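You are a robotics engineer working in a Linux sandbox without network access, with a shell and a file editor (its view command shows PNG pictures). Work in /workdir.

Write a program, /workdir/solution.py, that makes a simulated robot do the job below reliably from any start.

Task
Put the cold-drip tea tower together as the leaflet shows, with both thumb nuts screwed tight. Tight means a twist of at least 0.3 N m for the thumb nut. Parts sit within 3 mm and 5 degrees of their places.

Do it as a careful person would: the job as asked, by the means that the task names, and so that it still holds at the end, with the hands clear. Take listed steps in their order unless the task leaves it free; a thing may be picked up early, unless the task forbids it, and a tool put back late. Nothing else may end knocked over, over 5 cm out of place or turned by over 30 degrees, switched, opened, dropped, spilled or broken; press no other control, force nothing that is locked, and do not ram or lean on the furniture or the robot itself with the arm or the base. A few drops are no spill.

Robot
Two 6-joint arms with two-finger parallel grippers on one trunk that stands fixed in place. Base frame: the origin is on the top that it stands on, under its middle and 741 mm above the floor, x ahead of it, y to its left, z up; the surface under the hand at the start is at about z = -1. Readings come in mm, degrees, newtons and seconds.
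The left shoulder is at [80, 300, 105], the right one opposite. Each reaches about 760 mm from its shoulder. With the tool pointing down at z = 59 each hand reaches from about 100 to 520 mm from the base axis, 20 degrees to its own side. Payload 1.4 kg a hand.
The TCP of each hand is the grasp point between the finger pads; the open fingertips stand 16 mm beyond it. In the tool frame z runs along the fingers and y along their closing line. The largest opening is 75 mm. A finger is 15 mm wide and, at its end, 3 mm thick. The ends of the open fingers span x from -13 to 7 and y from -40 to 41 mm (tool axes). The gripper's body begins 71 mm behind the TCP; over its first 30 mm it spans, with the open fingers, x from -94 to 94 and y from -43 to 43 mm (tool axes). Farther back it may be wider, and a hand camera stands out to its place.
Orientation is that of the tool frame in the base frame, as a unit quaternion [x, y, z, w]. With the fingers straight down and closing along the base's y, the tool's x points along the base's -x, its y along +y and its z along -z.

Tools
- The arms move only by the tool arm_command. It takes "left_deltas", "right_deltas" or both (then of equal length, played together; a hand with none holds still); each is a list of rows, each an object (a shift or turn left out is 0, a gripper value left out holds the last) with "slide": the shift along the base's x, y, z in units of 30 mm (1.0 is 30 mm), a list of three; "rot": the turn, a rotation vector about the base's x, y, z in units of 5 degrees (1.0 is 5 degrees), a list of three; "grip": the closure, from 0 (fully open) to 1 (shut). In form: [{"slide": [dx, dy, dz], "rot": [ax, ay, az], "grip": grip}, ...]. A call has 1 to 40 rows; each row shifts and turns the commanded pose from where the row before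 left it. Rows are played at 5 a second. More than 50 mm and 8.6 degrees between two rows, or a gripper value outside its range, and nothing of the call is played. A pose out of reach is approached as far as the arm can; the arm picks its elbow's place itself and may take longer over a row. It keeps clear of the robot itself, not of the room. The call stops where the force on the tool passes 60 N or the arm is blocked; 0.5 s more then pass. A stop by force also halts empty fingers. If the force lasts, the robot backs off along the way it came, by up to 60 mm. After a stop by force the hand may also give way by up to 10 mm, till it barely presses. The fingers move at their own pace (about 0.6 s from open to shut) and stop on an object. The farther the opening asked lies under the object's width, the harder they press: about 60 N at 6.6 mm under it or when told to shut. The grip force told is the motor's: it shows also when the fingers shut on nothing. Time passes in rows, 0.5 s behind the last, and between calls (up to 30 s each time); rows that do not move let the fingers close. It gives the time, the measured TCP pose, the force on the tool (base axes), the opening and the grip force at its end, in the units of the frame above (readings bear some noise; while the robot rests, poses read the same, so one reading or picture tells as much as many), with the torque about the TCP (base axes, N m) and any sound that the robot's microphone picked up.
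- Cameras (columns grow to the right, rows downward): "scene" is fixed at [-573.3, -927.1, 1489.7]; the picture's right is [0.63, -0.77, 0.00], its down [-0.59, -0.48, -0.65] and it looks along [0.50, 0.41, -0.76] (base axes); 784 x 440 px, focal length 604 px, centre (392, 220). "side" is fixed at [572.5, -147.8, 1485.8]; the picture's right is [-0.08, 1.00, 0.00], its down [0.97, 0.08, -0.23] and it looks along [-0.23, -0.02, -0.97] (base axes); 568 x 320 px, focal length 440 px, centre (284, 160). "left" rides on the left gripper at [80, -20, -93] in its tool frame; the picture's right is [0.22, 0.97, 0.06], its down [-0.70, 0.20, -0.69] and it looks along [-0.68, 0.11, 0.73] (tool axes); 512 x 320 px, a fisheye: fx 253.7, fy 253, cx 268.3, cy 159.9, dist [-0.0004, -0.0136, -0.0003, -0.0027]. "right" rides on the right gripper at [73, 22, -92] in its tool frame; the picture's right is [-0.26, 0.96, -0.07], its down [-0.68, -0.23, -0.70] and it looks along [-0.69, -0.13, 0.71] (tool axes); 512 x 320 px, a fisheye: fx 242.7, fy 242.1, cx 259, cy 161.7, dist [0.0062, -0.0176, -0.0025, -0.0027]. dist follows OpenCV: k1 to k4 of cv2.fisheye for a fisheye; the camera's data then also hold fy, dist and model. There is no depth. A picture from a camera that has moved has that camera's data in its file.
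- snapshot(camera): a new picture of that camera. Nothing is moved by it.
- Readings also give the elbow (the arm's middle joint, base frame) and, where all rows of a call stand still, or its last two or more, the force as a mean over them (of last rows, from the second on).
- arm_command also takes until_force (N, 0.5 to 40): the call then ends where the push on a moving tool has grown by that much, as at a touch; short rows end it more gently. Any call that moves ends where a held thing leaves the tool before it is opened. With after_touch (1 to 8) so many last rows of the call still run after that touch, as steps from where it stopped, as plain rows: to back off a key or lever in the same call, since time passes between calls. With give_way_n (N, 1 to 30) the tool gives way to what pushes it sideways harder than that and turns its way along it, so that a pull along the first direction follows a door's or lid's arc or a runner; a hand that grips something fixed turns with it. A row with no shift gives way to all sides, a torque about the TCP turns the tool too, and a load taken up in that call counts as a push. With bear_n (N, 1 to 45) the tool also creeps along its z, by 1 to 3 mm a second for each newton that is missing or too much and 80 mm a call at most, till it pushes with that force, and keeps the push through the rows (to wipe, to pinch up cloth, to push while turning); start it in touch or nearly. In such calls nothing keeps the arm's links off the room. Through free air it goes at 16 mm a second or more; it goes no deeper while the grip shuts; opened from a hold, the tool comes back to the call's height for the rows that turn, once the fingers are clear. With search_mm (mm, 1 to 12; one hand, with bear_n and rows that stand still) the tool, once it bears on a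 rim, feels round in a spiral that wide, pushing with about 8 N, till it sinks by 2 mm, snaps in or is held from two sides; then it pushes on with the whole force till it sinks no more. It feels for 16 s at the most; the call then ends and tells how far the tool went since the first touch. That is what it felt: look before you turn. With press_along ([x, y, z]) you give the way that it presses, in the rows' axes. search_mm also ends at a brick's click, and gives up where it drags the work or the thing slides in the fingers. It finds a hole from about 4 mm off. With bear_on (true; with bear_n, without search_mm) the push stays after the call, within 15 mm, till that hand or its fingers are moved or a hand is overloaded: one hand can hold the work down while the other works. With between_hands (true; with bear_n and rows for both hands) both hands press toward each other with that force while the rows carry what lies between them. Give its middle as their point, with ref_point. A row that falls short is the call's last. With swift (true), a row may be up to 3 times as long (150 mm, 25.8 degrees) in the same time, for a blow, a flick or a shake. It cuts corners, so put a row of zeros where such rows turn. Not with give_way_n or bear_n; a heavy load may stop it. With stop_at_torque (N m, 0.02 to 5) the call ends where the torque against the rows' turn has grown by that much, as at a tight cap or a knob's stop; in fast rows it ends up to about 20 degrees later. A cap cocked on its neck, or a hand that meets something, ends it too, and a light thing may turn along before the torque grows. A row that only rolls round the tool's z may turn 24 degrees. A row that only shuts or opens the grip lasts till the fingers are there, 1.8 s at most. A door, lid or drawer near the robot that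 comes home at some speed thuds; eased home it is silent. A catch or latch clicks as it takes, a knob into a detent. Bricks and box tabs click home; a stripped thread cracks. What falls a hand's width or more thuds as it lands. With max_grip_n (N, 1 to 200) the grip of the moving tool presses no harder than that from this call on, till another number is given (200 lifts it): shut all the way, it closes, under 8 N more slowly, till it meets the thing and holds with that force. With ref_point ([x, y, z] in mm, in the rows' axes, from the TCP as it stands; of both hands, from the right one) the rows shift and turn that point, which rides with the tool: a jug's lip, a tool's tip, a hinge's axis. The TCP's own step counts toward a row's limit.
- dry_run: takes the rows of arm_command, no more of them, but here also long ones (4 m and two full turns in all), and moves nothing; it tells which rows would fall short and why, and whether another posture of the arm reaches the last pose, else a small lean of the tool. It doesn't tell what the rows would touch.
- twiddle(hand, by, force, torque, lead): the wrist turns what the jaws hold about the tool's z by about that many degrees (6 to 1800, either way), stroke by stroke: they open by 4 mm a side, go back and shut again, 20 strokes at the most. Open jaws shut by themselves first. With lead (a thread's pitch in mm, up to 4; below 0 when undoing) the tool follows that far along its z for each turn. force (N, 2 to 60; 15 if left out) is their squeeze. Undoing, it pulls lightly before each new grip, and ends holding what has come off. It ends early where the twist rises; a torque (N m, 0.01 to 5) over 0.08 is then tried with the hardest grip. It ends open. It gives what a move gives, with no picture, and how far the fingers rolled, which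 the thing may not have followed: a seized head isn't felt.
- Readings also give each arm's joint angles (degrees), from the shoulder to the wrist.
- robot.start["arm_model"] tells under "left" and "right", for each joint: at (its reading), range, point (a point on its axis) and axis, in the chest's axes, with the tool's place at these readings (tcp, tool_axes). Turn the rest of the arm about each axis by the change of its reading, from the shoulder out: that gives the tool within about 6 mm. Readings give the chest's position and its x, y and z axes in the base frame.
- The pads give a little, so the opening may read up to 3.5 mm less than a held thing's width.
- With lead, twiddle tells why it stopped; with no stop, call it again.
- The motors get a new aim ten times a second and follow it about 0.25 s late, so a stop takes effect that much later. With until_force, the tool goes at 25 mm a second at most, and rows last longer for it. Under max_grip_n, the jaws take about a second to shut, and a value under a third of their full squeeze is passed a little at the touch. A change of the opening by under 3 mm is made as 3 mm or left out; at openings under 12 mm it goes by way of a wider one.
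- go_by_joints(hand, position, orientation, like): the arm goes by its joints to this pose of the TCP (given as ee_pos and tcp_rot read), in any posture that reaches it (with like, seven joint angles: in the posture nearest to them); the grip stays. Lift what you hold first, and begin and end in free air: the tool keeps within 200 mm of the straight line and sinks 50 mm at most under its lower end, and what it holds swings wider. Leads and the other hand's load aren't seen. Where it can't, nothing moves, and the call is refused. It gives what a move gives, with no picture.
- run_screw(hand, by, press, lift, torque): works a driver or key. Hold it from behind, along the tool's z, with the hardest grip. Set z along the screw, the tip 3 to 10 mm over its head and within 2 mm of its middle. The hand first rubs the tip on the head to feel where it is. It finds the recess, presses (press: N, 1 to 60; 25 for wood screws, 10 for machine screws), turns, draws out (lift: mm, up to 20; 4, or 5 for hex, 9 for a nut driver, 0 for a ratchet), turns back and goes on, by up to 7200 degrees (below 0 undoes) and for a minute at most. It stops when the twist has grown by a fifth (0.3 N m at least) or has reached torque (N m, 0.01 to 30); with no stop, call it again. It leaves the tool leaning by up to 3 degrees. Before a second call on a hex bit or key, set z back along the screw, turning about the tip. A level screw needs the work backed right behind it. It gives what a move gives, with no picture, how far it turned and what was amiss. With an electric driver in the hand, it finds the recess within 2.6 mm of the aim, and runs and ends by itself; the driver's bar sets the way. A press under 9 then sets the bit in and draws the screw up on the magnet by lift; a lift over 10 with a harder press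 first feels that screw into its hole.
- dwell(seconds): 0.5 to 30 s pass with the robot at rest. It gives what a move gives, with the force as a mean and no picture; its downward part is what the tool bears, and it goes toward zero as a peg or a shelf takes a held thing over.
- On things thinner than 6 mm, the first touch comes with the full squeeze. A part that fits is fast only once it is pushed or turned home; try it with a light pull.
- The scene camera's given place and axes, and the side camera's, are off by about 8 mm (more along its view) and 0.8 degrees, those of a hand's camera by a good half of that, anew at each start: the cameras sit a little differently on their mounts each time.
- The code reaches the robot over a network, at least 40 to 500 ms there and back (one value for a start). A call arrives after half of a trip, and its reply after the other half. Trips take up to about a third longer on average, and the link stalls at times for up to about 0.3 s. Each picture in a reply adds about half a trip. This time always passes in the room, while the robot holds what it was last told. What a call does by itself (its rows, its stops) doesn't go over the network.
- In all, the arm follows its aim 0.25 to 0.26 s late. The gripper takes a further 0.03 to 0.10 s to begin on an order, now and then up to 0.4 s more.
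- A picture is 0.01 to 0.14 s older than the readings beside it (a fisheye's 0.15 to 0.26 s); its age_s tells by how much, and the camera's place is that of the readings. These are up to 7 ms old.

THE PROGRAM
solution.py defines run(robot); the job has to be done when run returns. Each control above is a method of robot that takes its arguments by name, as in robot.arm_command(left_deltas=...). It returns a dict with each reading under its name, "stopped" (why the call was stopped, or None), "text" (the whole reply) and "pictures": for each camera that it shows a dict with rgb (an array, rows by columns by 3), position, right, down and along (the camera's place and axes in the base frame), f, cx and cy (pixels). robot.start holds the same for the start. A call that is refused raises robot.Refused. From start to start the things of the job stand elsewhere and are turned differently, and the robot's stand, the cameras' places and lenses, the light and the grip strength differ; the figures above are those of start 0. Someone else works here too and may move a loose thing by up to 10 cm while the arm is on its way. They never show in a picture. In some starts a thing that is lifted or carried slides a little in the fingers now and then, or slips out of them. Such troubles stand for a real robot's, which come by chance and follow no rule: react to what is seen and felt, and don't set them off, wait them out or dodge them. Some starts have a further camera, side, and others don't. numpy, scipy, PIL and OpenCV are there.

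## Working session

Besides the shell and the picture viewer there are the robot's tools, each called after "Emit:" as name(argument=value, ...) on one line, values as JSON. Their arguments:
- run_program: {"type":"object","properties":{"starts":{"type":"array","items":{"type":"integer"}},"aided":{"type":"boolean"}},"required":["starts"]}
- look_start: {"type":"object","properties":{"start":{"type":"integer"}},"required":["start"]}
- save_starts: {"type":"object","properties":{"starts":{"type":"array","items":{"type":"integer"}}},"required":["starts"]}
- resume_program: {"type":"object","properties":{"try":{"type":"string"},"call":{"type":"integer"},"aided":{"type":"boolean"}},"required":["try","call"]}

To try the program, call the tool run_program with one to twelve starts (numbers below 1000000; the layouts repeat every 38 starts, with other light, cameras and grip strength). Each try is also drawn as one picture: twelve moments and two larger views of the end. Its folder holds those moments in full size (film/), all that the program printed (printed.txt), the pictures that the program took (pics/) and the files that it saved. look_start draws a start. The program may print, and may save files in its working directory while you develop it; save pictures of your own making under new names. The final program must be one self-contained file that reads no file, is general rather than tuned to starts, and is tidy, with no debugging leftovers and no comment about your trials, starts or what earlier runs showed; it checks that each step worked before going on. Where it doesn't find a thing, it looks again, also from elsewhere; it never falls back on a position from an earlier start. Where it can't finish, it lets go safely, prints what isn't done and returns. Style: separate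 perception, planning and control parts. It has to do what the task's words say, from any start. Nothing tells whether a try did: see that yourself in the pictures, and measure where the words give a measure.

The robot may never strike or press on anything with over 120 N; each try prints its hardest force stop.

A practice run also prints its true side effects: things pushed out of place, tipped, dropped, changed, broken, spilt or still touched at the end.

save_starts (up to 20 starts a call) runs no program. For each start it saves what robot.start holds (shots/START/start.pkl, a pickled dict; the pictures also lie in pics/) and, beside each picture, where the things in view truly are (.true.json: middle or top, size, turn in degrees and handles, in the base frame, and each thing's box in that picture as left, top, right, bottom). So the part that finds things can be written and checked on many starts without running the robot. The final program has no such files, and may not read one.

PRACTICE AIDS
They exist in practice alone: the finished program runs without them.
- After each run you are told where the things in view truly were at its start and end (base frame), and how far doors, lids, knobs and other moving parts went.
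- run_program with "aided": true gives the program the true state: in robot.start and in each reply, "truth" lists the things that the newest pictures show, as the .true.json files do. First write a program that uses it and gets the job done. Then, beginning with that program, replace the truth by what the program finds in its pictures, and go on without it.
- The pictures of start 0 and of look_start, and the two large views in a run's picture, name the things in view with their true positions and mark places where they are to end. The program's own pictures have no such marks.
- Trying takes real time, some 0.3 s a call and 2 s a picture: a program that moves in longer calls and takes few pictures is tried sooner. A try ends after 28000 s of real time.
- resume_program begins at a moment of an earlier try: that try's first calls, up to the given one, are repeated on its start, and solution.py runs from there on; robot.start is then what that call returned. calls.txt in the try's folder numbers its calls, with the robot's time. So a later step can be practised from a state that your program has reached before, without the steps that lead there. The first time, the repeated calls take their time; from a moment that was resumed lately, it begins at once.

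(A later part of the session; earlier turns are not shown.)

```bash
cd /workdir && cat runs/029_start95/notes.txt | cut -c1-220 | head -150
```

```text
  look 6 l t33 gap75.0 [0.7 1.6 3.3] 
  look 8 l t37 gap75.0 [-0.2  2.5  1.8] 
  look 10 l t41 gap75.0 [-2.5 -0.2 -5.8] 
  look 12 l t45 gap75.0 [-3.3 -2.8 -7.2] 
  look 14 l t48 gap75.0 [0.1 2.2 2.1] 
  look 16 l t52 gap75.0 [-1.8  0.2 -3.5] 
  look 19 r t63 gap75.0 [-1.6 -0.5 -1.5] 
  look 21 r t67 gap75.0 [-0.8 -2.2  3.5] 
  look 23 r t71 gap75.0 [ 0.0 -2.0  0.0] 
  look 25 r t78 gap75.0 [-3.1  4.7 -6.5] 
  look 27 r t85 gap75.0 [ 1.2 -0.7 -1.0] 
  look 29 r t88 gap75.0 [ 0.0 -0.4  2.9] 
  look 32 l t112 gap75.0 [-0.6  0.8  1.3] 
  look 34 l t116 gap75.0 [-0.9  1.3 -2.0]  | base 97% err[ 0.9 -0.2 -1.9]
  look 37 r t126 gap75.0 [ 0.7 -2.1  2.9] 
  look 39 r t133 gap75.0 [ 3.4 -0.4  1.0]  | base 105% err[ 1.0 -0.2 -1.9]
  look 41 r t140 gap75.0 [ 3.3 -2.6  3.0] 
CHECKPOINT 0 41
STEP carafe t140 cpu45
pick left tilt 70 cost 1.8 
  look 45 l t178 gap62.0 [-1.1 -0.4  0.2]  | carafe 117%/128 [-271.6  102.5    0.0] lean 0.0 err[ 1.2  1.4 -0.4] | base 88% err[ 0.6  0.2 -0.3]
  look 48 l t183 gap62.0 [1.9 0.4 0.5]  | carafe 99%/192 [-271.1  102.4    0.1] lean 0.0 err[ 1.7  1.4 -0.3] | base 83% err[ 0.5  0.1 -0.2]
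  look 50 l t186 gap62.0 [ 5.5 -0.2  0.5]  | carafe 85%/222 [-271.3  101.9    0.1] lean 0.0 err[ 1.7  0.7 -0.3] | base 86% err[ 0.5  0.1 -0.2]
  look 54 l t193 gap43.4 [-0.5  0.6 -3.2]  | carafe 89%/184 [-271.8  103.1   77.7] lean 0.5 err[ 1.1  0.9 -0.4] tilt1
  look 57 l t205 gap43.4 [1.3 0.0 1.2]  | carafe 90%/183 [-1.0  3.9 52.8] lean 1.1 err[ 1.1  0.0 -0.0] tilt2 | base 97% err[ 0.6  0.0 -0.3]
  look 62 l t211 gap43.4 [ 4.2 -0.5 -0.5]  | carafe 91%/182 [-0.5  0.8 24.9] lean 0.5 err[ 1.1 -0.6  0.2] tilt1 | base 96% err[ 0.6  0.0 -0.3]
  look 65 l t213 gap43.4 [-1.7 -0.1 -3.2]  | carafe 95%/183 [-0.5  0.5 25.4] lean 0.3 err[ 1.0 -0.8 -0.4] tilt1 | base 96% err[ 0.6  0.1 -0.3]
  look 67 l t216 gap43.4 [-1.1 -1.0  2.2]  | carafe 105%/163 [ 0.3  1.0 18.5] lean 0.3 err[ 0.8 -0.1 -0.7] | base 98% err[ 0.6  0.0 -0.4]
  look 69 l t218 gap43.4 [ 0.3 -0.1  1.9]  | carafe 111%/161 [ 0.5  0.5 16.3] lean 0.1 err[ 1.0 -0.3 -0.2] | base 98% err[ 0.6  0.1 -0.5]
  look 72 l t222 gap55.5 [-1.5  0.0 -2.6]  | carafe 90%/150 [ 2.9  1.0 14.5] lean 3.4 err[ 3.3 -1.5 -2.1] | base 98% err[ 0.6  0.3 -0.4]
  look 74 l t230 gap55.5 [ 3.7 -1.6 -0.3]  | carafe 142%/171 [ 2.2  3.6 14.8] lean 2.2 err[ 1.9  1.9 -1.7] | base 89% err[ 0.8  0.4 -0.4]
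  look 77 l t238 gap61.4 [-6.9  0.1 -2.0]  | carafe 129%/127 [ 2.1  2.6 14.8] lean 1.7 err[ 2.0  1.4 -1.7] | base 87% err[ 0.9  0.4 -0.4]
  look 80 l t242 gap61.4 [-3.6  2.3  0.4]  | carafe 107%/179 [ 0.6  2.2 15.5] lean 0.5 err[ 0.4  2.0 -1.0] | base 95% err[ 0.8  0.3 -0.4]
  look 82 l t245 gap61.4 [-3.9  2.0  0.8]  | carafe 98%/201 [ 0.6  1.3 15.7] lean 0.4 err[ 0.7  0.8 -0.8] | base 98% err[ 0.8  0.3 -0.4]
  look 86 l t249 gap44.0 [-4.0  0.9 -0.1]  | carafe 101%/165 [ 0.8  1.3 16.1] lean 1.0 err[ 0.5  0.6 -0.4] tilt1 | base 98% err[ 0.8  0.3 -0.5]
  look 89 l t254 gap56.1 [ 0.2  0.4 -3.7]  | carafe 91%/156 [ 0.1  0.1 16.4] lean 1.2 err[ 1.3  0.5 -0.1] | base 93% err[ 0.7  0.5 -0.4]
CHECKPOINT 1 89
STEP lower shelf t254 cpu54
  look 92 l t278 gap40.9 [ 4.1 -2.2 -1.2]  | base 100%/1570 [0.0 0.0 0.0] lean 0.0 err[ 0.6 -0.4 -0.4] | base 100% err[ 0.6 -0.4 -0.4]
  look 94 l t281 gap40.9 [-4.0  4.1  0.6]  | base 97%/1588 [0.0 0.0 0.0] lean 0.0 err[ 0.4 -0.9 -0.4] | base 97% err[ 0.4 -0.9 -0.4]
  look 96 l t283 gap40.9 [-2.5  2.9  0.1]  | base 92%/1564 [0.0 0.0 0.0] lean 0.0 err[ 0.1 -0.7 -0.5] | base 92% err[ 0.1 -0.7 -0.5]
  look 99 l t287 gap18.9 [ 8.5 -3.5  0.0]  | base 97% err[ 0.7 -0.5 -0.5]
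  look 101 l t291 gap18.9 [10.8 -2.6 -0.1]  | base 95% err[-0.0 -0.4 -0.5]
  look 104 l t296 gap38.8 [ 3.3 -3.6 -1.1]  | base 99% err[ 0.6  0.3 -0.5]
pick left tilt 45 cost 4.0 
  look 107 l t303 gap36.0 [ 0.1  0.3 -0.6]  | shelf 109%/390 [-17.9 188.9   0.4] lean 0.1 err[ 1.2  0.8 -0.2] | base 116% err[ 0.7  0.5 -0.5]
  look 110 l t307 gap36.0 [-0.2 -1.7  2.9]  | shelf 93%/758 [-17.9 188.7   0.4] lean 0.1 err[ 1.3  0.7 -0.2] | base 114% err[ 0.7  0.5 -0.5]
  look 112 l t310 gap36.0 [-1.7  0.0  2.8]  | shelf 88%/628 [-18.0 188.7   0.2] lean 0.1 err[ 1.1  0.7 -0.3] | base 112% err[ 0.6  0.6 -0.5]
  look 117 l t317 gap22.9 [ 1.1  0.2 -2.9]  | shelf 88%/574 [-19.8 191.1  79.8] lean 0.7 err[ 1.5  0.8 -0.3] tilt1 | base 109% err[ 0.6  0.6 -0.5]
PRINT lower shelf: the shelf cannot be put in place as it is held
  look 124 l t340 gap31.6 [-1.4  4.7 -3.2]  | shelf 101%/503 [-351.9 -187.9    0.5] lean 0.1 err[-0.4  1.7 -0.2]
pick left tilt 45 cost 4.1 
  look 127 l t345 gap35.6 [-1.8  4.6 -3.0]  | shelf 104%/397 [-351.7 -187.8    0.5] lean 0.1 err[-0.2  1.8 -0.2]
  look 130 l t349 gap35.6 [-0.4  5.8  0.0]  | shelf 89%/751 [-352.1 -188.0    0.5] lean 0.1 err[-0.6  1.5 -0.2]
  look 132 l t352 gap35.6 [-1.2  3.7  0.9]  | shelf 75%/626 [-352.1 -189.1    0.5] lean 0.1 err[-0.4  0.4 -0.2]
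  look 135 l t357 gap21.7 [-0.4  2.4 -5.1]  | shelf 76%/627 [-345.7 -195.6   69.5] lean 40.8 err[-0.9  2.2  1.0] tilt41
PRINT lower shelf: the shelf cannot be put in place as it is held
  look 142 l t382 gap31.6 [ 4.1 -0.1 -1.1]  | shelf 107%/661 [ 23.1 183.1   0.2] lean 0.1 err[ 1.3  0.5 -0.2] | base 105% err[ 0.7  0.6 -0.5]
pick left tilt 45 cost 4.2 
  look 145 l t388 gap35.6 [-4.1  4.1 -2.0]  | shelf 106%/393 [ 22.8 183.1   0.2] lean 0.1 err[ 1.0  0.4 -0.2]
  look 148 l t392 gap35.6 [0.6 1.6 2.1]  | shelf 93%/757 [ 23.0 183.3   0.2] lean 0.1 err[ 1.1  0.7 -0.3]
  look 150 l t395 gap35.6 [-0.7 -0.8  2.0]  | shelf 87%/628 [ 23.1 183.3   0.2] lean 0.1 err[ 1.2  0.8 -0.3]
  look 153 l t400 gap22.0 [ 0.2 -1.2 -3.8]  | shelf 87%/629 [ 25.3 186.7  76.6] lean 9.7 err[ 1.9  0.9 -0.7] tilt10
PRINT lower shelf: the shelf cannot be put in place as it is held
  look 159 l t417 gap31.0 [ 0.1 -0.6 -2.6]  | shelf 100%/622 [ 23.1 183.6   0.2] lean 0.1 err[ 1.0  1.0 -0.3] | base 98% err[ 0.5  0.6 -0.4]
pick left tilt 45 cost 4.6 
  look 162 l t434 gap35.0 [ 5.8 -0.2  1.3]  | shelf 105%/379 [ 23.1 183.6   0.2] lean 0.1 err[ 1.0  1.0 -0.3] | base 102% err[ 0.5  0.5 -0.4]
  look 165 l t438 gap35.0 [-2.5  1.0  0.9]  | shelf 85%/728 [ 23.2 183.6   0.2] lean 0.1 err[ 1.1  1.0 -0.3] | base 104% err[ 0.5  0.5 -0.4]
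  look 167 l t441 gap35.0 [-5.0  1.0  0.8]  | shelf 82%/635 [ 23.5 183.1   0.2] lean 0.1 err[ 1.5  0.5 -0.3] | base 99% err[ 0.5  0.5 -0.4]
  look 171 l t448 gap23.2 [ 0.7 -0.6 -4.0]  | shelf 88%/611 [ 23.5 184.0  77.5] lean 0.3 err[ 2.0  0.5 -0.6] | base 104% err[ 0.5  0.5 -0.4]
PRINT lower shelf: the shelf cannot be put in place as it is held
  look 177 l t468 gap31.0 [ 1.0 -1.8 -1.4]  | shelf 93%/516 [-353.6 -180.5    0.4] lean 0.1 err[-1.3  1.7 -0.3]
pick left tilt 45 cost 5.5 
  look 181 l t490 gap36.0 [ 2.7 -5.5  1.3]  | shelf 106%/396 [-353.4 -180.5    0.4] lean 0.1 err[-1.1  1.7 -0.3]
  look 184 l t495 gap36.0 [-2.1  8.4 -0.8]  | shelf 89%/765 [-353.4 -180.6    0.4] lean 0.1 err[-1.1  1.6 -0.3]
  look 186 l t498 gap36.0 [ 2.9 -7.1  0.8]  | shelf 75%/618 [-353.9 -180.9    0.4] lean 0.1 err[-1.6  1.2 -0.3]
  look 191 l t504 gap22.9 [-3.7  9.7 -3.3]  | shelf 75%/587 [-353.9 -182.1   56.3] lean 0.9 err[-1.4  0.0 -0.4] tilt1
PRINT lower shelf: the shelf cannot be put in place as it is held
  look 197 l t516 gap31.0 [-4.2 11.1 -1.9]  | shelf 92%/523 [-351.8 -179.4    0.4] lean 0.1 err[-0.8  1.3 -0.3]
pick left tilt 45 cost 4.6 
  look 201 l t538 gap36.0 [  6.0 -12.4   2.6]  | shelf 105%/406 [-351.7 -179.1    0.4] lean 0.1 err[-0.8  1.5 -0.3]
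  look 204 l t543 gap36.0 [-1.8  5.6  0.8]  | shelf 90%/762 [-351.5 -179.2    0.4] lean 0.1 err[-0.6  1.4 -0.3]
  look 206 l t546 gap36.0 [-3.1 10.8 -0.2]  | shelf 69%/624 [-352.1 -179.6    0.4] lean 0.1 err[-1.2  0.9 -0.3]
  look 209 l t551 gap23.2 [-3.4  8.3 -2.5]  | shelf 78%/573 [-351.1 -181.0   57.4] lean 0.9 err[-1.8  0.9 -0.3] tilt1
PRINT lower shelf: the shelf cannot be put in place as it is held
  look 215 l t570 gap31.3 [-0.7 -0.9 -2.3]  | shelf 96%/589 [-352.5 -178.7    0.4] lean 0.1 err[-0.7  0.7 -0.3]
pick left tilt 45 cost 5.1 
  look 218 l t588 gap35.3 [ 0.9 -2.7 -2.2]  | shelf 103%/377 [-352.4 -178.5    0.4] lean 0.1 err[-0.7  0.9 -0.3]
  look 221 l t592 gap35.3 [-1.6  5.5  0.2]  | shelf 88%/739 [-352.5 -178.9    0.4] lean 0.1 err[-0.7  0.5 -0.2]
  look 223 l t595 gap35.3 [0.2 2.8 2.1]  | shelf 68%/635 [-352.5 -179.0    0.4] lean 0.1 err[-0.7  0.3 -0.2]
  look 229 l t603 gap23.6 [ 0.5 -1.2 -4.3]  | shelf 84%/616 [-351.0 -177.5   78.3] lean 0.6 err[-0.7  1.3  0.1] tilt1
  look 231 l t611 gap23.6 [-5.5  4.9 -6.2]  | shelf 95%/599 [  0.3   0.8 247.0] lean 0.5 err[ 0.4  0.3 -0.1] | base 51% err[ 0.5  0.3 -0.4]
  look 234 l t614 gap23.6 [ 5.4 -4.1  4.4]  | shelf 99%/599 [  0.0   0.3 241.0] lean 0.2 err[0.2 0.7 0.5] | base 44% err[ 0.5  0.3 -0.4]
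  look 236 l t616 gap23.6 [ 6.9 -6.0  5.1]  | shelf 94%/597 [ -0.8   0.2 231.4] lean 0.1 err[0.8 0.7 0.2] | base 60% err[ 1.0  0.6 -0.4]
  look 238 l t620 gap23.6 [ 4.1 -3.8  2.9]  | shelf 98%/493 [  0.4  -1.1 192.6] lean 0.4 err[ 0.7  0.5 -0.2] | base 78% err[ 0.2  1.5 -0.4]
  look 240 l t624 gap23.6 [ 5.0 -4.4  1.6]  | shelf 101%/514 [  0.1  -0.4 154.6] lean 0.4 err[1.1 0.7 0.1] | base 85% err[ 0.0  1.0 -0.4]
  look 242 l t629 gap23.6 [ 3.1 -2.4  1.6]  | shelf 100%/531 [ -0.0  -0.1 118.7] lean 0.3 err[ 1.4  1.0 -0.3] | base 86% err[ 0.4  1.1 -0.4]
  look 245 l t634 gap31.6 [-5.9  3.7 -4.3]  | shelf 100%/464 [ -0.2  -0.1 118.1] lean 0.2 err[0.1 1.0 0.1] | base 93% err[ 0.3  1.2 -0.4]
CHECKPOINT 2 245
STEP short beaker t634 cpu162
pick right tilt 55 cost 1.6 
  look 249 r t644 gap75.0 [1.2 0.2 1.0]  | short beaker 149%/154 [-240.0 -406.8   -0.1] lean 0.1 err[-1.4  0.1 -0.3] | base 94% err[ 0.3  1.1 -0.4]
  look 252 r t648 gap75.0 [-1.1  1.6  1.8]  | short beaker 96%/522 [-240.4 -406.2   -0.1] lean 0.1 err[-2.0  0.6 -0.2] | base 97% err[ 0.3  1.0 -0.3]
  look 254 r t651 gap75.0 [-1.2 -0.3  2.7]  | short beaker 89%/572 [-239.8 -406.2   -0.1] lean 0.1 err[-1.5  0.7 -0.3] | base 93% err[ 0.3  0.9 -0.4]
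  look 257 r t657 gap53.0 [ 1.2  0.1 -3.9]  | short beaker 100%/538 [-241.4 -404.5   78.0] lean 0.6 err[-1.4 -0.1  0.2] tilt1 | base 98% err[ 0.3  0.8 -0.4]
  look 259 r t668 gap52.1 [-8.0 -3.1 -6.2]  | short beaker 105%/542 [ -2.0  -3.1 160.3] lean 1.0 err[-0.3  0.4 -0.0] | base 87% err[ 0.2  0.7 -0.5]
  look 263 r t673 gap52.1 [-7.6 -3.3 -5.7]  | short beaker 104%/539 [  0.6  -0.9 135.3] lean 0.5 err[-0.4  0.2  0.2] tilt1 | base 98% err[ 0.1  0.7 -0.5]
  look 268 r t676 gap52.1 [ 0.7  1.5 -2.7]  | short beaker 102%/541 [  0.3   0.4 133.4] lean 0.1 err[0.1 0.2 0.2] tilt1 | base 91% err[-0.0  0.6 -0.5]
  look 270 r t679 gap52.1 [7.7 2.4 0.6]  | short beaker 99%/464 [ -0.8  -0.5 123.3] lean 0.6 err[ 0.3 -0.3  0.4] tilt1 | base 96% err[-0.2  0.1 -0.4]
  look 272 r t682 gap52.1 [6.6 1.8 3.4]  | short beaker 100%/440 [  0.8  -0.2 114.8] lean 0.3 err[-0.5  0.2  0.3] tilt1 | base 98% err[-0.3  0.4 -0.5]
  look 275 r t687 gap67.3 [-4.0  0.5 -4.0]  | short beaker 113%/375 [  0.6   0.2 114.7] lean 0.2 err[0.7 0.7 0.3] | base 97% err[ 0.1  0.4 -0.5]
CHECKPOINT 3 275
STEP leaf press t687 cpu167
pick right tilt 60 cost 1.5 
  look 278 r t697 gap34.4 [1.3 2.6 1.6]  | press 116%/48 [-299.1 -372.6    0.4] lean 0.1 err[-2.2  0.2 -0.4]
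  look 281 r t701 gap34.4 [3.1 2.7 1.4]  | press 108%/394 [-299.2 -371.9    0.5] lean 0.1 err[-2.5  0.8 -0.4]
  look 283 r t703 gap34.4 [1.7 2.8 1.9]  | press 106%/457 [-299.3 -371.9    0.5] lean 0.1 err[-2.6  0.8 -0.4]
  look 286 r t708 gap13.6 [ 0.6  0.3 -3.1]  | press 112%/390 [-298.8 -372.1   81.6] lean 0.3 err[-1.3  1.7  0.4]
  look 288 r t717 gap13.6 [3.2 1.1 2.8]  | press 111%/390 [ -0.2  -2.2 213.1] lean 0.3 err[ 0.3  0.3 -0.5] | base 82% err[ 0.0  0.6 -0.4]
  look 294 r t724 gap13.6 [1.3 1.1 1.5]  | press 109%/389 [ -0.6   0.1 185.2] lean 0.2 err[ 0.2  0.7 -0.4] | base 72% err[ 0.0  0.7 -0.5]
  look 297 r t726 gap13.6 [6.3 3.0 3.8]  | press 106%/389 [  0.0   0.1 183.7] lean 0.1 err[-0.0  0.7 -0.0] | base 74% err[ 0.1  0.7 -0.5]
  look 299 r t729 gap13.6 [10.3  2.9  5.5]  | press 93%/385 [  0.6   0.1 175.2] lean 0.1 err[ 0.7  0.4 -0.1] | base 83% err[ 0.2  0.2 -0.5]
  look 301 r t734 gap13.6 [5.3 3.5 3.0]  | press 80%/388 [ -0.5  -0.4 135.5] lean 0.4 err[ 0.7 -0.3 -0.6] | base 93% err[ 0.1  0.0 -0.5]
  look 307 r t739 gap13.6 [-1.9 -0.5 -1.8]  | press 76%/385 [  0.4  -0.9 137.3] lean 0.2 err[ 0.7  0.3 -0.6] tilt1 | base 98% err[ 0.2  0.1 -0.5]
  look 313 r t745 gap13.6 [ 2.0  0.7 -1.4]  | press 81%/385 [  0.3  -1.0 135.6] lean 0.4 err[ 0.6  0.4 -0.4] | base 101% err[ 0.2  0.1 -0.4]
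  look 318 r t749 gap13.6 [7.2 3.0 1.7]  | press 81%/385 [ -0.1  -1.3 136.1] lean 0.1 err[ 0.3 -0.1  0.1] | base 96% err[ 0.1  0.2 -0.4]
  look 324 r t755 gap13.6 [3.7 0.3 1.3]  | press 80%/385 [ -1.0  -0.7 135.3] lean 0.2 err[ 0.2  0.4 -0.8] | base 97% err[ 0.0  0.3 -0.5]
  look 330 r t760 gap13.6 [4.0 2.2 0.9]  | press 78%/385 [ -0.2  -0.1 136.5] lean 0.1 err[ 0.8  0.1 -0.5] tilt1 | base 97% err[ 0.1  0.2 -0.5]
  look 332 r t762 gap13.6 [6.4 1.8 3.2]  | press 87%/385 [  1.1   0.1 134.4] lean 0.4 err[ 0.9 -0.2 -0.8] tilt1 | base 94% err[ 0.1  0.5 -0.5]
  look 335 r t767 gap28.5 [-7.4 -2.8 -5.5]  | press 129%/110 [  0.6  -0.2 134.6] lean 0.7 err[ 0.1 -0.0  0.5] | base 80% err[ 0.3  0.7 -0.5]
CHECKPOINT 4 335
STEP first sleeve t767 cpu177
pick left tilt 55 cost 1.5 
  look 339 l t780 gap39.4 [-0.6  1.1  2.0]  | sleeve 44%/200 [  3.8 364.0   9.9] lean 0.1 err[ 2.2  0.3 -0.2]
PRINT first sleeve: the sleeve is not where it was
  look 341 l t785 gap39.4 [ 4.8 -0.9  3.0] 
  look 343 l t789 gap39.4 [-2.9 -2.3 -2.6] 
  look 345 l t794 gap39.4 [2.7 0.9 1.7]  | base 96% err[ 0.2  0.5 -0.5]
pick left tilt 55 cost 1.5 
  look 348 l t831 gap39.4 [-4.5  3.7 -3.0]  | sleeve 40%/199 [  4.6 364.3   9.8] lean 0.1 err[ 2.2  0.4 -0.2]
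PRINT first sleeve: the sleeve is not where it was
  look 350 l t838 gap39.4 [0.6 0.6 1.9]  | base 100% err[ 0.5  0.1 -0.5]
  look 352 l t844 gap39.4 [-2.0 -0.1 -0.2] 
  look 354 l t849 gap39.4 [0.4 0.5 1.9] 
PRINT first sleeve: the first sleeve cannot be brought within reach
  look 356 l t883 gap39.4 [2.1 1.5 1.2] 
  look 358 l t886 gap39.4 [0.4 2.2 2.3]  | base 101% err[ 0.6  0.1 -0.5]
  look 360 l t890 gap39.4 [ 1.2 -1.9  0.3] 
  look 362 l t896 gap39.4 [-4.2 -4.0 -2.3] 
PRINT first sleeve: the first sleeve cannot be brought within reach
```

```bash
cd /workdir && cat src/n_plans.py src/v_job.py
```

```text
# =============================================================================
# Planning: the leaflet's steps, grasps and transfers
# =============================================================================

# Where a part's foot ends in the base's frame (x, z), the height at which it meets
# its guide, and how well it has to be lined up there.
Step = collections.namedtuple("Step", "name kind x z entry tolerance")
LOWER_DECK = POST_TOP + SHELF_THICKNESS
UPPER_DECK = LOWER_DECK + SLEEVE_LENGTH + SHELF_THICKNESS
STEPS = [
    Step("carafe", "carafe", 0, RECESS_FLOOR, SLAB_TOP, 0.8),
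    Step("lower shelf", "shelf", 0, POST_TOP, ROD_TOP, 0.7),
    Step("short beaker", "short beaker", 0, LOWER_DECK - BEAKER_FOOT, LOWER_DECK, 0.8),
    Step("leaf press", "press", 0, LOWER_DECK + 3, LOWER_DECK + 51, 0.7),
    Step("first sleeve", "sleeve", -ROD_X, LOWER_DECK, ROD_TOP, 0.6),
    Step("second sleeve", "sleeve", ROD_X, LOWER_DECK, ROD_TOP, 0.6),
    Step("upper shelf", "shelf", 0, UPPER_DECK - SHELF_THICKNESS, ROD_TOP, 0.7),
    Step("first thumb nut", "nut", -ROD_X, ROD_TOP - 7, ROD_TOP, 0.6),
    Step("second thumb nut", "nut", ROD_X, ROD_TOP - 7, ROD_TOP, 0.6),
    Step("tall beaker", "tall beaker", 0, UPPER_DECK - BEAKER_FOOT, UPPER_DECK, 0.8),
    Step("lid", "lid", 0, UPPER_DECK + 71, UPPER_DECK + 79, 0.8)]

# A part's width between the pads, the heights on it that the fingertips may come down to,
# and the squeeze.
Handle = collections.namedtuple("Handle", "width heights squeeze")
HANDLES = {"carafe": Handle(39, (70,), 30), "shelf": Handle(20, (2,), 200),
           "short beaker": Handle(50, (30, 40), 30), "tall beaker": Handle(58, (36, 50, 64), 30),
           "press": Handle(14, (50,), 200), "lid": Handle(16, (17.5,), 200),
           "sleeve": Handle(18, (24, 38), 200), "nut": Handle(28, (2.5,), 200),
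           "base": Handle(18, (35, 55, 75), 200)}
STAND_OFF, LIFT, HOVER = 55.0, 36.0, 10.0
TILTS = np.arange(-55, 76, 5) * DEG
NUT_GRIP, NUT_TILTS, NUT_HEADINGS = 4 * EZ, np.arange(25, 70, 10) * DEG, np.arange(180, -181, -2.5) * DEG

Transfer = collections.namedtuple("Transfer", "cost hand part grasp site")
PostHold = collections.namedtuple("PostHold", "hand tool way_out")
Stroke = collections.namedtuple("Stroke", "hand tilt first last")


class Site(collections.namedtuple("Site", "carrier local drop tolerance")):
    """A place for a part on the base or the table, which it comes down to over some height."""

    def frame(self, belief):
        return belief.carrier_frame(self.carrier, None) @ self.local


def site_of(step, belief):
    return Site(belief.base, pose(np.array([step.x, 0, step.z]) * belief.scale),
                (step.entry - step.z) * belief.scale, step.tolerance)


def opening(kind, scale, spare):
    return min(HANDLES[kind].width * scale + (0.7 if kind == "shelf" else 1) * spare, 75)


def hold(point, heading, tilt):
    """The tool pose with the pads over a point and the fingertips at its height."""
    rotation = tool_rotation(heading, tilt)
    tips = (FINGER_OUTLINE[1:5] @ rotation[2]).min()
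    return pose(np.subtract(point, np.r_[(rotation @ PAD)[:2], tips]), rotation)


def spins(kind):
    """The turns about its axis that leave a part the same."""
    return upright((0, 0, 0), np.arange(0, 360, 180 if kind == "shelf" else 7.5) * DEG)


def holds(kind, scale):
    """Tool poses in the frame of a standing part, and a cost for each."""
    if kind == "shelf":
        angles = np.array([45, 55, 65, 75, 90, 105, 115, 125, 135]) * DEG
        spots = [((26.8 * scale * np.cos(a), 26.8 * scale * np.sin(a), 2), a + side)
                 for a in angles for side in (-np.pi / 2, np.pi / 2)]
    else:
        spots = [((0, 0, height * scale), 0) for height in HANDLES[kind].heights]
    tools = np.array([hold(point, heading, tilt) for point, heading in spots for tilt in TILTS])
    rim_edge_on = (kind == "carafe") * np.exp(-((TILTS - 52 * DEG) / (12 * DEG)) ** 2)
    return tools, np.tile(0.4 * (TILTS < 0) + 0.3 * (TILTS - 25 * DEG) ** 2 + 1.2 * rim_edge_on, len(spots))


def fallen_holds(kind, scale, local):
    """The same for a part that lies in some pose on the table; a nut can be taken any way round."""
    points = apply(local, np.outer(np.add(HANDLES[kind].heights, 8) * scale, EZ))
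    headings = np.arctan2(local[1, 2], local[0, 2]) + np.arange(0, 360, 45 if kind == "nut" else 180) * DEG
    tools = inverse(local) @ [hold((x, y, max(z - 8, 2.5)), heading, tilt)
                              for x, y, z in points for heading in headings for tilt in TILTS[2:-2:2]]
    return tools, 0.4 * (tools[:, 2, 0] > 0) + 3 * np.abs(tools[:, 2, 1])


def backed(tools, distance):
    return shifted(tools, -distance * tools[..., :3, 2])


def worst_strain(stages, where=True):
    """The greatest strain over stages of (workspace, tool poses, opening)."""
    cost = np.where(where, np.zeros(stages[0][1].shape[:-2]), np.inf)
    for space, tools, gap in stages:
        cost = np.maximum(cost, space.strain(tools, gap, np.isfinite(cost)))
    return cost


def ways_out(tools):
    """Shifts by which open fingers may leave a part: up, along themselves, or level."""
    along = tools[..., :3, 2]
    return [32 * EZ + 0 * along, -45 * along, -40 * unit(along * [1, 1, 0]) + 6 * EZ]


def pick_strain(space, part, tools, where=True):
    scale = space.belief.scale
    stages = [(space, backed(tools, d), opening(part.kind, scale, 20)) for d in (0, 20, STAND_OFF)]
    stages.append((space.changed({part: None}), shifted(tools, LIFT * EZ), opening(part.kind, scale, 0)))
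    return worst_strain(stages, where)


def place_strain(space, part, site, tools, where=True):
    scale = space.belief.scale
    before, after = space.changed({part: None}), space.changed({part: site.frame(space.belief)})
    heights = np.linspace(site.drop + HOVER, 0, 2 + int(site.drop / 30))[:-1]
    stages = [(before, shifted(tools, z * EZ), opening(part.kind, scale, 0)) for z in heights]
    gap = opening(part.kind, scale, 14)
    cost = worst_strain(stages + [(after, tools, gap)], where)
    leave = [worst_strain([(after, shifted(tools, share * way), gap) for share in (1, 0.4)], np.isfinite(cost))
             for way in ways_out(tools)]
    return np.maximum(cost, np.min(leave, 0)) + (site.drop > 0) * space.stretch(shifted(tools, site.drop * EZ))


def plan_transfer(space, part, site, whim):
    """The best way for one hand to take a part to a site; whim gives a random cost for each hold."""
    belief, frame = space.belief, space.frames[part]
    tools, liking = (fallen_holds(part.kind, belief.scale, shifted(frame, -belief.level * EZ))
                     if has_fallen(frame) else holds(part.kind, belief.scale))
    grasps, releases = (at @ spins(part.kind) @ tools[:, None] for at in (frame, site.frame(belief)))
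    usable = (belief.joints_for(space.hand, grasps)[1] > 0) & (np.abs(grasps[..., 2, 1]) < 0.3)
    place = place_strain(space, part, site, releases, usable.any(1, keepdims=True)).min(1, keepdims=True)
    pick = pick_strain(space, part, grasps, usable & np.isfinite(place))
    cost = liking[:, None] + place + pick + whim(pick.shape)
    return Transfer(cost.min(), space.hand, part, grasps.reshape(-1, 4, 4)[cost.argmin()], site)


def plan_release(space, part, site):
    """The strain and the tool pose for bringing a part to a site as it now sits in the hand."""
    tools = site.frame(space.belief) @ spins(part.kind) @ inverse(space.belief.local(part))
    cost = place_strain(space, part, site, tools)
    return cost.min(), tools[cost.argmin()]


def tool_for(part, local, goal, rotation):
    """The tool pose, turned about as given, that brings a held part to a goal."""
    if part.kind == "shelf":
        return max(goal @ spins(part.kind) @ inverse(local), key=lambda tool: (tool[:3, :3] * rotation).sum())
    axis = np.cross(rotation @ local[:3, 2], goal[:3, 2])
    rotation = turn(unit(axis) * np.arcsin(min(norm(axis), 1))) @ rotation
    return pose(goal[:3, 3] - rotation @ local[:3, 3], rotation)


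def free_spots(space, part, near):
    """Points on the table with room for a part and the fingers, the roomiest and nearest first."""
    belief, chosen = space.belief, []
    spots = grid((170, -505), (545, 505), 25).reshape(-1, 3)
    others = [each for each in belief.parts if each.carrier == TABLE and each is not part]
    room = np.min([beside_parts(belief, others, spots)] + [at_cells(heap.side, spots) for heap in space.heaps], 0)
    room = room - part.shape.radius * belief.scale
    merit = np.minimum(room, 90) - norm(spots - near) / 6
    merit[room < (12 if part.kind == "shelf" else 30)] = -np.inf
    while len(chosen) < 8 and np.isfinite(merit.max()):
        chosen.append(spots[merit.argmax()])
        merit[norm(spots - chosen[-1]) < 90] = -np.inf
    return chosen


def table_sites(kind, spots, rest):
    yaws = (180, 135, 225, 90, 270, 0) if has_fallen(rest) else (0, 90, 45, 135) if kind == "shelf" else (0,)
    return [Site(TABLE, upright(spot, yaw * DEG) @ rest, 0.0, 4.0) for spot in spots for yaw in yaws]


def free_sites(space, part, near):
    """Places at which a part can stand, followed by some at which a held or fallen part can lie."""
    spots, rests = free_spots(space, part, near), list(fallen_poses(part.kind, space.belief.scale))
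    sites = table_sites(part.kind, spots, pose())
    if rests and (part.carrier in HANDS or has_fallen(space.belief.local(part))):
        sites += table_sites(part.kind, spots[:4], rests[0])
    return sites


class Planner:
    """Chooses hands and holds.  Each arm is planned for with the other one parked."""

    MIDDLE = np.array([320.0, 0.0, 0.0])

    def __init__(self, spaces, variety=0):
        self.spaces, self.belief = spaces, spaces[0].belief
        self.whim = functools.partial(np.random.default_rng(variety).uniform, 0, 0.4 * variety)

    def direct(self, parts, site, elsewhere=None):
        plans = [plan_transfer(space.changed(elsewhere or {}), part, site, self.whim)
                 for space in self.spaces for part in parts]
        return min(plans, key=lambda plan: plan.cost)

    def grasping(self, parts):
        """A planner that comes just near enough to the heaps to grasp one of these parts, if there is one."""
        for leeway, most in ((0, 5), (6, 5), (12, 6), (20, 8), (30, 99)):
            planner = copy.copy(self)
            planner.spaces = [space.with_leeway(leeway) for space in self.spaces]
            if any(planner.direct([part], Site(TABLE, self.belief.local(part), 0, 4)).cost < most for part in parts):
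                return planner
        return None

    def route(self, parts, site):
        """The first transfer on the way of one of these parts to a site: direct, or by way of the table."""
        best = self.direct(parts, site)
        for part in parts:
            for stop in free_sites(self.spaces[0], part, self.MIDDLE):
                if best.cost < 4.5:
                    break
                onward = self.direct([part], site, {part: stop.frame(self.belief)}).cost
                if onward + 2 < best.cost:
                    first = self.direct([part], stop)
                    best = min(best, first._replace(cost=max(first.cost, onward) + 2), key=lambda plan: plan.cost)
        return best if np.isfinite(best.cost) else None

    def fetch(self, parts):
        """A transfer that brings a fallen part to the middle of the table, as nearly upright as it can."""
        for part in [part for part in parts if has_fallen(self.belief.local(part))]:
            local, spots = self.belief.local(part), free_spots(self.spaces[0], part, self.MIDDLE)[:3]
            rests = [pose(), *fallen_poses(part.kind, self.belief.scale), shifted(local, local[:3, 3] * [-1, -1, 0])]
            for rest in sorted(rests, key=lean_of):
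                for stop in table_sites(part.kind, spots, rest):
                    plan = self.direct([part], stop)
                    if np.isfinite(plan.cost):
                        return plan
        return None

    def post_holds(self, space, sides=(-ROD_X, ROD_X)):
        """Tool poses that hold a post of the base or a sleeve on it, their approaches and their strain."""
        belief = self.belief
        frame, gap = belief.frame(belief.base), opening("base", belief.scale, 20)
        sleeved = all(part.carrier is belief.base for part in belief.kit if part.kind == "sleeve")
        heights = HANDLES["base"].heights + (LOWER_DECK + 20, LOWER_DECK + 40) * sleeved
        tools = np.array([hold((0, 0, z * belief.scale), 0, tilt) for z in heights for tilt in np.r_[-55:90:10] * DEG])
        tools = np.array([frame @ pose(x * belief.scale * EX) @ spins("sleeve")[:, None] @ tools for x in sides])
        tools = tools.reshape(-1, 4, 4)
        there = space.strain(tools, gap)
        ways = np.array(ways_out(tools)[1:])
        costs = np.array([worst_strain([(space, shifted(tools, share * way), gap) for share in (1.3, 0.5)],
                                       np.isfinite(there)) for way in ways])
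        return tools, 1.3 * ways[costs.argmin(0), np.arange(len(tools))], np.maximum(there, costs.min(0))

    def remoteness(self, frame):
        """How far a pose of the base is from the table's middle, and its farther rod from the arms."""
        rods = apply(frame, np.outer([-ROD_X, ROD_X], EX))
        reach = np.min([norm(rods - model.foot) for model in self.belief.models.values()], 0).max()
        return norm(frame[:3, 3] - self.MIDDLE) + 2 * max(reach - 480, 0)

    def drag(self):
        """A hold on a post, and a clear shift that slides the base to where it is reached better."""
        belief, plans = self.belief, []
        frame = belief.frame(belief.base)
        others = [part for part in belief.parts if part.carrier == TABLE and part is not belief.base]
        outline = apply(frame, belief.scale * grid((-105, -60), (105, 60), 15).reshape(-1, 3))
        needed = min(beside_parts(belief, others, outline).min() - 1, 10)
        for space, shift in itertools.product(self.spaces, 35 * turn_about(EZ, np.r_[0:360:20] * DEG) @ EX):
            gain = self.remoteness(frame) - self.remoteness(shifted(frame, shift))
            if gain > 10 and beside_parts(belief, others, outline + shift).min() > needed:
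                tools, ways, cost = self.post_holds(space)
                tower = {part: shifted(at, shift) for part, at in space.frames.items() if part not in others}
                after = [(space.changed(tower), shifted(tools, shift + share * ways), 38) for share in (0, 1)]
                cost = cost + worst_strain(after, np.isfinite(cost)) + tools[:, 2, 3] / 100 - gain / 25
                cost -= (tools[:, :3, 3] - frame[:3, 3]) @ unit(shift) / 100
                i = cost.argmin()
                plans.append((cost[i], PostHold(space.hand, tools[i], ways[i]), shift))
        cost, *plan = min(plans, key=lambda plan: plan[0], default=[np.inf])
        if not np.isfinite(cost):
            raise Trouble("the tower is out of reach and cannot be pulled nearer")
        return plan

    def nut_centre(self, step):
        return apply(self.belief.frame(self.belief.base), np.array([step.x, 0, UPPER_DECK]) * self.belief.scale)

    def turns(self, space, step):
        """Tool poses on a step's nut for each tilt and heading, and which of them are clear."""
        centre = self.nut_centre(step) + NUT_GRIP
        turns = np.array([[hold(centre, heading, tilt) for heading in NUT_HEADINGS] for tilt in NUT_TILTS])
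        stages = [(space, shifted(turns, z * EZ), 42) for z in (0, 28)]
        return turns, np.isfinite(worst_strain(stages, self.belief.joints_for(space.hand, turns)[1] > 2.5 * DEG))

    def strokes(self, space, turns, clear):
        """The longest stroke at each tilt, with its cost."""
        for tilt, strain in zip(NUT_TILTS, space.strain(turns, 42, clear)):
            run = longest_run(strain < 2.5)[:72]
            if len(run) > 12:
                yield strain[run].mean() + 100 / len(run), Stroke(space.hand, tilt, *NUT_HEADINGS[run[[0, -1]]])

    def free_stroke(self, step):
        """A long stroke of one hand on a step's nut."""
        plans = [plan for space in self.spaces for plan in self.strokes(space, *self.turns(space, step))]
        return min(plans)[1] if plans else None

    def braced_stroke(self, step):
        """A hold of one hand on the tower, and a stroke of the other on a step's nut."""
        plans = []
        for space, other in (self.spaces, self.spaces[::-1]):
            turns, clear = self.turns(space, step)
            tools, ways, cost = self.post_holds(other)
            cost = cost + (norm((tools[:, :3, 3] - self.nut_centre(step))[:, :2]) < 50) + self.whim(len(cost))
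            for _ in range(10 if clear.any() else 0):
                i = cost.argmin()
                if np.isfinite(cost[i]):
                    beside = space.with_other(self.belief.joints_for(other.hand, tools[i])[0])
                    plans += [(cost[i] + more, PostHold(other.hand, tools[i], ways[i]), stroke)
                              for more, stroke in self.strokes(beside, turns, clear)]
                cost[norm(backed(tools, 120)[:, :3, 3] - backed(tools[i], 120)[:3, 3]) < 60] = np.inf
        return min(plans, key=lambda plan: plan[0])[1:] if plans else None


def longest_run(flags):
    """The indices of the longest unbroken run of true values."""
    labels, count = ndimage.label(flags)
    return max((np.flatnonzero(labels == i + 1) for i in range(count)), key=len, default=[])


# =============================================================================
# The job
# =============================================================================

class Job:
    """Goes through the leaflet's steps, checks each, and tries again after trouble."""

    TRIES = 7

    def __init__(self, rig):
        self.rig, self.belief, self.scout = rig, rig.belief, Scout(rig)
        self.handler = Handler(rig, self.scout)
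        self.to_do, self.begun, self.lost = list(STEPS), set(), {}

    def part_at(self, step):
        """The part that sits on a step's guide, if there is one."""
        site = site_of(step, self.belief)
        for part in self.belief.parts:
            x, _, z = (self.belief.local(part) - site.local)[:3, 3]
            if (part.carrier, part.kind) == (site.carrier, step.kind) and abs(x) < 30 and z > -30:
                return part
        return None

    def is_seated(self, step):
        local = self.belief.local(self.part_at(step))
        offset = (local - site_of(step, self.belief).local)[:3, 3]
        return max(norm(offset[:2]), offset[2] - (step.kind == "nut")) < 3 and lean_of(local) < 5 * DEG

    def fit_part(self, step, variety):
        """Brings a part to a step's seat, by way of the table or with the tower pulled nearer if need be."""
        rig, site = self.rig, site_of(step, self.belief)
        for leg in range(10):
            parts = [part for part in self.belief.parts if part.kind == step.kind and part.carrier == TABLE]
            planner = rig.planner(variety).grasping(parts)
            if not planner:
                self.lose(parts[0])
                break
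            plan = planner.route(parts, site) or (leg % 3 < 2 and planner.fetch(parts))
            if plan:
                self.handler.pick(plan)
                self.handler.place(plan.hand, plan.site)
                if plan.site is site:
                    return
            else:
                self.handler.drag_base(*rig.planner().drag())
        raise Trouble(f"the {step.name} cannot be brought within reach")

    def check_seat(self, step, variety):
        """Takes a second look at a part that seems to sit badly, and sets it right if it does."""
        if not self.is_seated(step):
            self.scout.confirm(self.rig.nearest_hand(self.part_at(step)), self.part_at(step))
        if not self.is_seated(step):
            plan = self.rig.planner(variety).direct([self.part_at(step)], site_of(step, self.belief))
            if np.isfinite(plan.cost):
                self.handler.reseat(plan)
        if not self.is_seated(step):
            raise Trouble(f"the {step.name} is not down on its seat")

    def run_down(self, step):
        stroke = self.rig.planner().free_stroke(step)
        if stroke and step not in self.begun:
            self.begun.add(step)
            self.rig.park(other_hand(stroke.hand))
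            with Screwer(self.handler, self.part_at(step), stroke) as screwer:
                screwer.run_down()

    def tighten(self, step, variety):
        for _ in range(4):
            plan = self.rig.planner(variety).braced_stroke(step)
            if plan:
                self.handler.take_post(plan[0], 30)
                try:
                    with Screwer(self.handler, self.part_at(step), plan[1]) as screwer:
                        return screwer.tighten()
                finally:
                    self.handler.leave_post(plan[0])
            self.handler.drag_base(*self.rig.planner().drag())
        raise Trouble(f"the {step.name} cannot be reached for turning")

    def lose(self, part):
        if part.located:
            self.lost[part], part.carrier = self.rig.frame(part), None

    def free_hands(self):
        """Puts down what the hands hold and takes them clear."""
        rig = self.rig
        for hand in HANDS:
            part = rig.held(hand)
            if part:
                rig.arms[hand].shut(HANDLES[part.kind].squeeze)
                if rig.arms[hand].gap > 1:
                    self.handler.set_down(hand)
                else:
                    self.lose(part)
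        for hand in HANDS:
            rig.withdraw(hand)

    def recover(self, trouble):
        if isinstance(trouble, Gone):
            self.lose(trouble.part)
        self.free_hands()
        for part, last_seen in list(self.lost.items()):
            self.scout.find_again(part, last_seen)
            del self.lost[part]

    def carry_out(self, step):
        trouble = None
        for attempt in range(self.TRIES):
            try:
                if trouble:
                    self.recover(trouble)
                if not self.part_at(step):
                    self.fit_part(step, max(attempt - 1, 0))
                self.check_seat(step, attempt)
                if step.kind == "nut":
                    self.run_down(step)
                    self.tighten(step, attempt)
                return
            except Lost:
                raise
            except Trouble as error:
                trouble = error
                print(f"{step.name}: {error}")
        raise trouble

    def assemble(self):
        while self.to_do:
            self.carry_out(self.to_do[0])
            del self.to_do[0]

    def wind_up(self):
        """Leaves the hands empty and clear, and tells what is not done."""
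        parking = [functools.partial(self.rig.park, hand) for hand in HANDS]
        for action in [self.free_hands] * bool(self.to_do) + parking:
            try:
                action()
            except Trouble as error:
                print(f"While clearing the hands: {error}")
        print("Not done: " + ", ".join(step.name for step in self.to_do) if self.to_do else "The tower is complete.")


def run(robot):
    job = Job(Rig(robot))
    try:
        job.scout.survey()
        job.assemble()
    except Trouble as error:
        print(f"Giving up: {error}")
    finally:
        job.wind_up()
```

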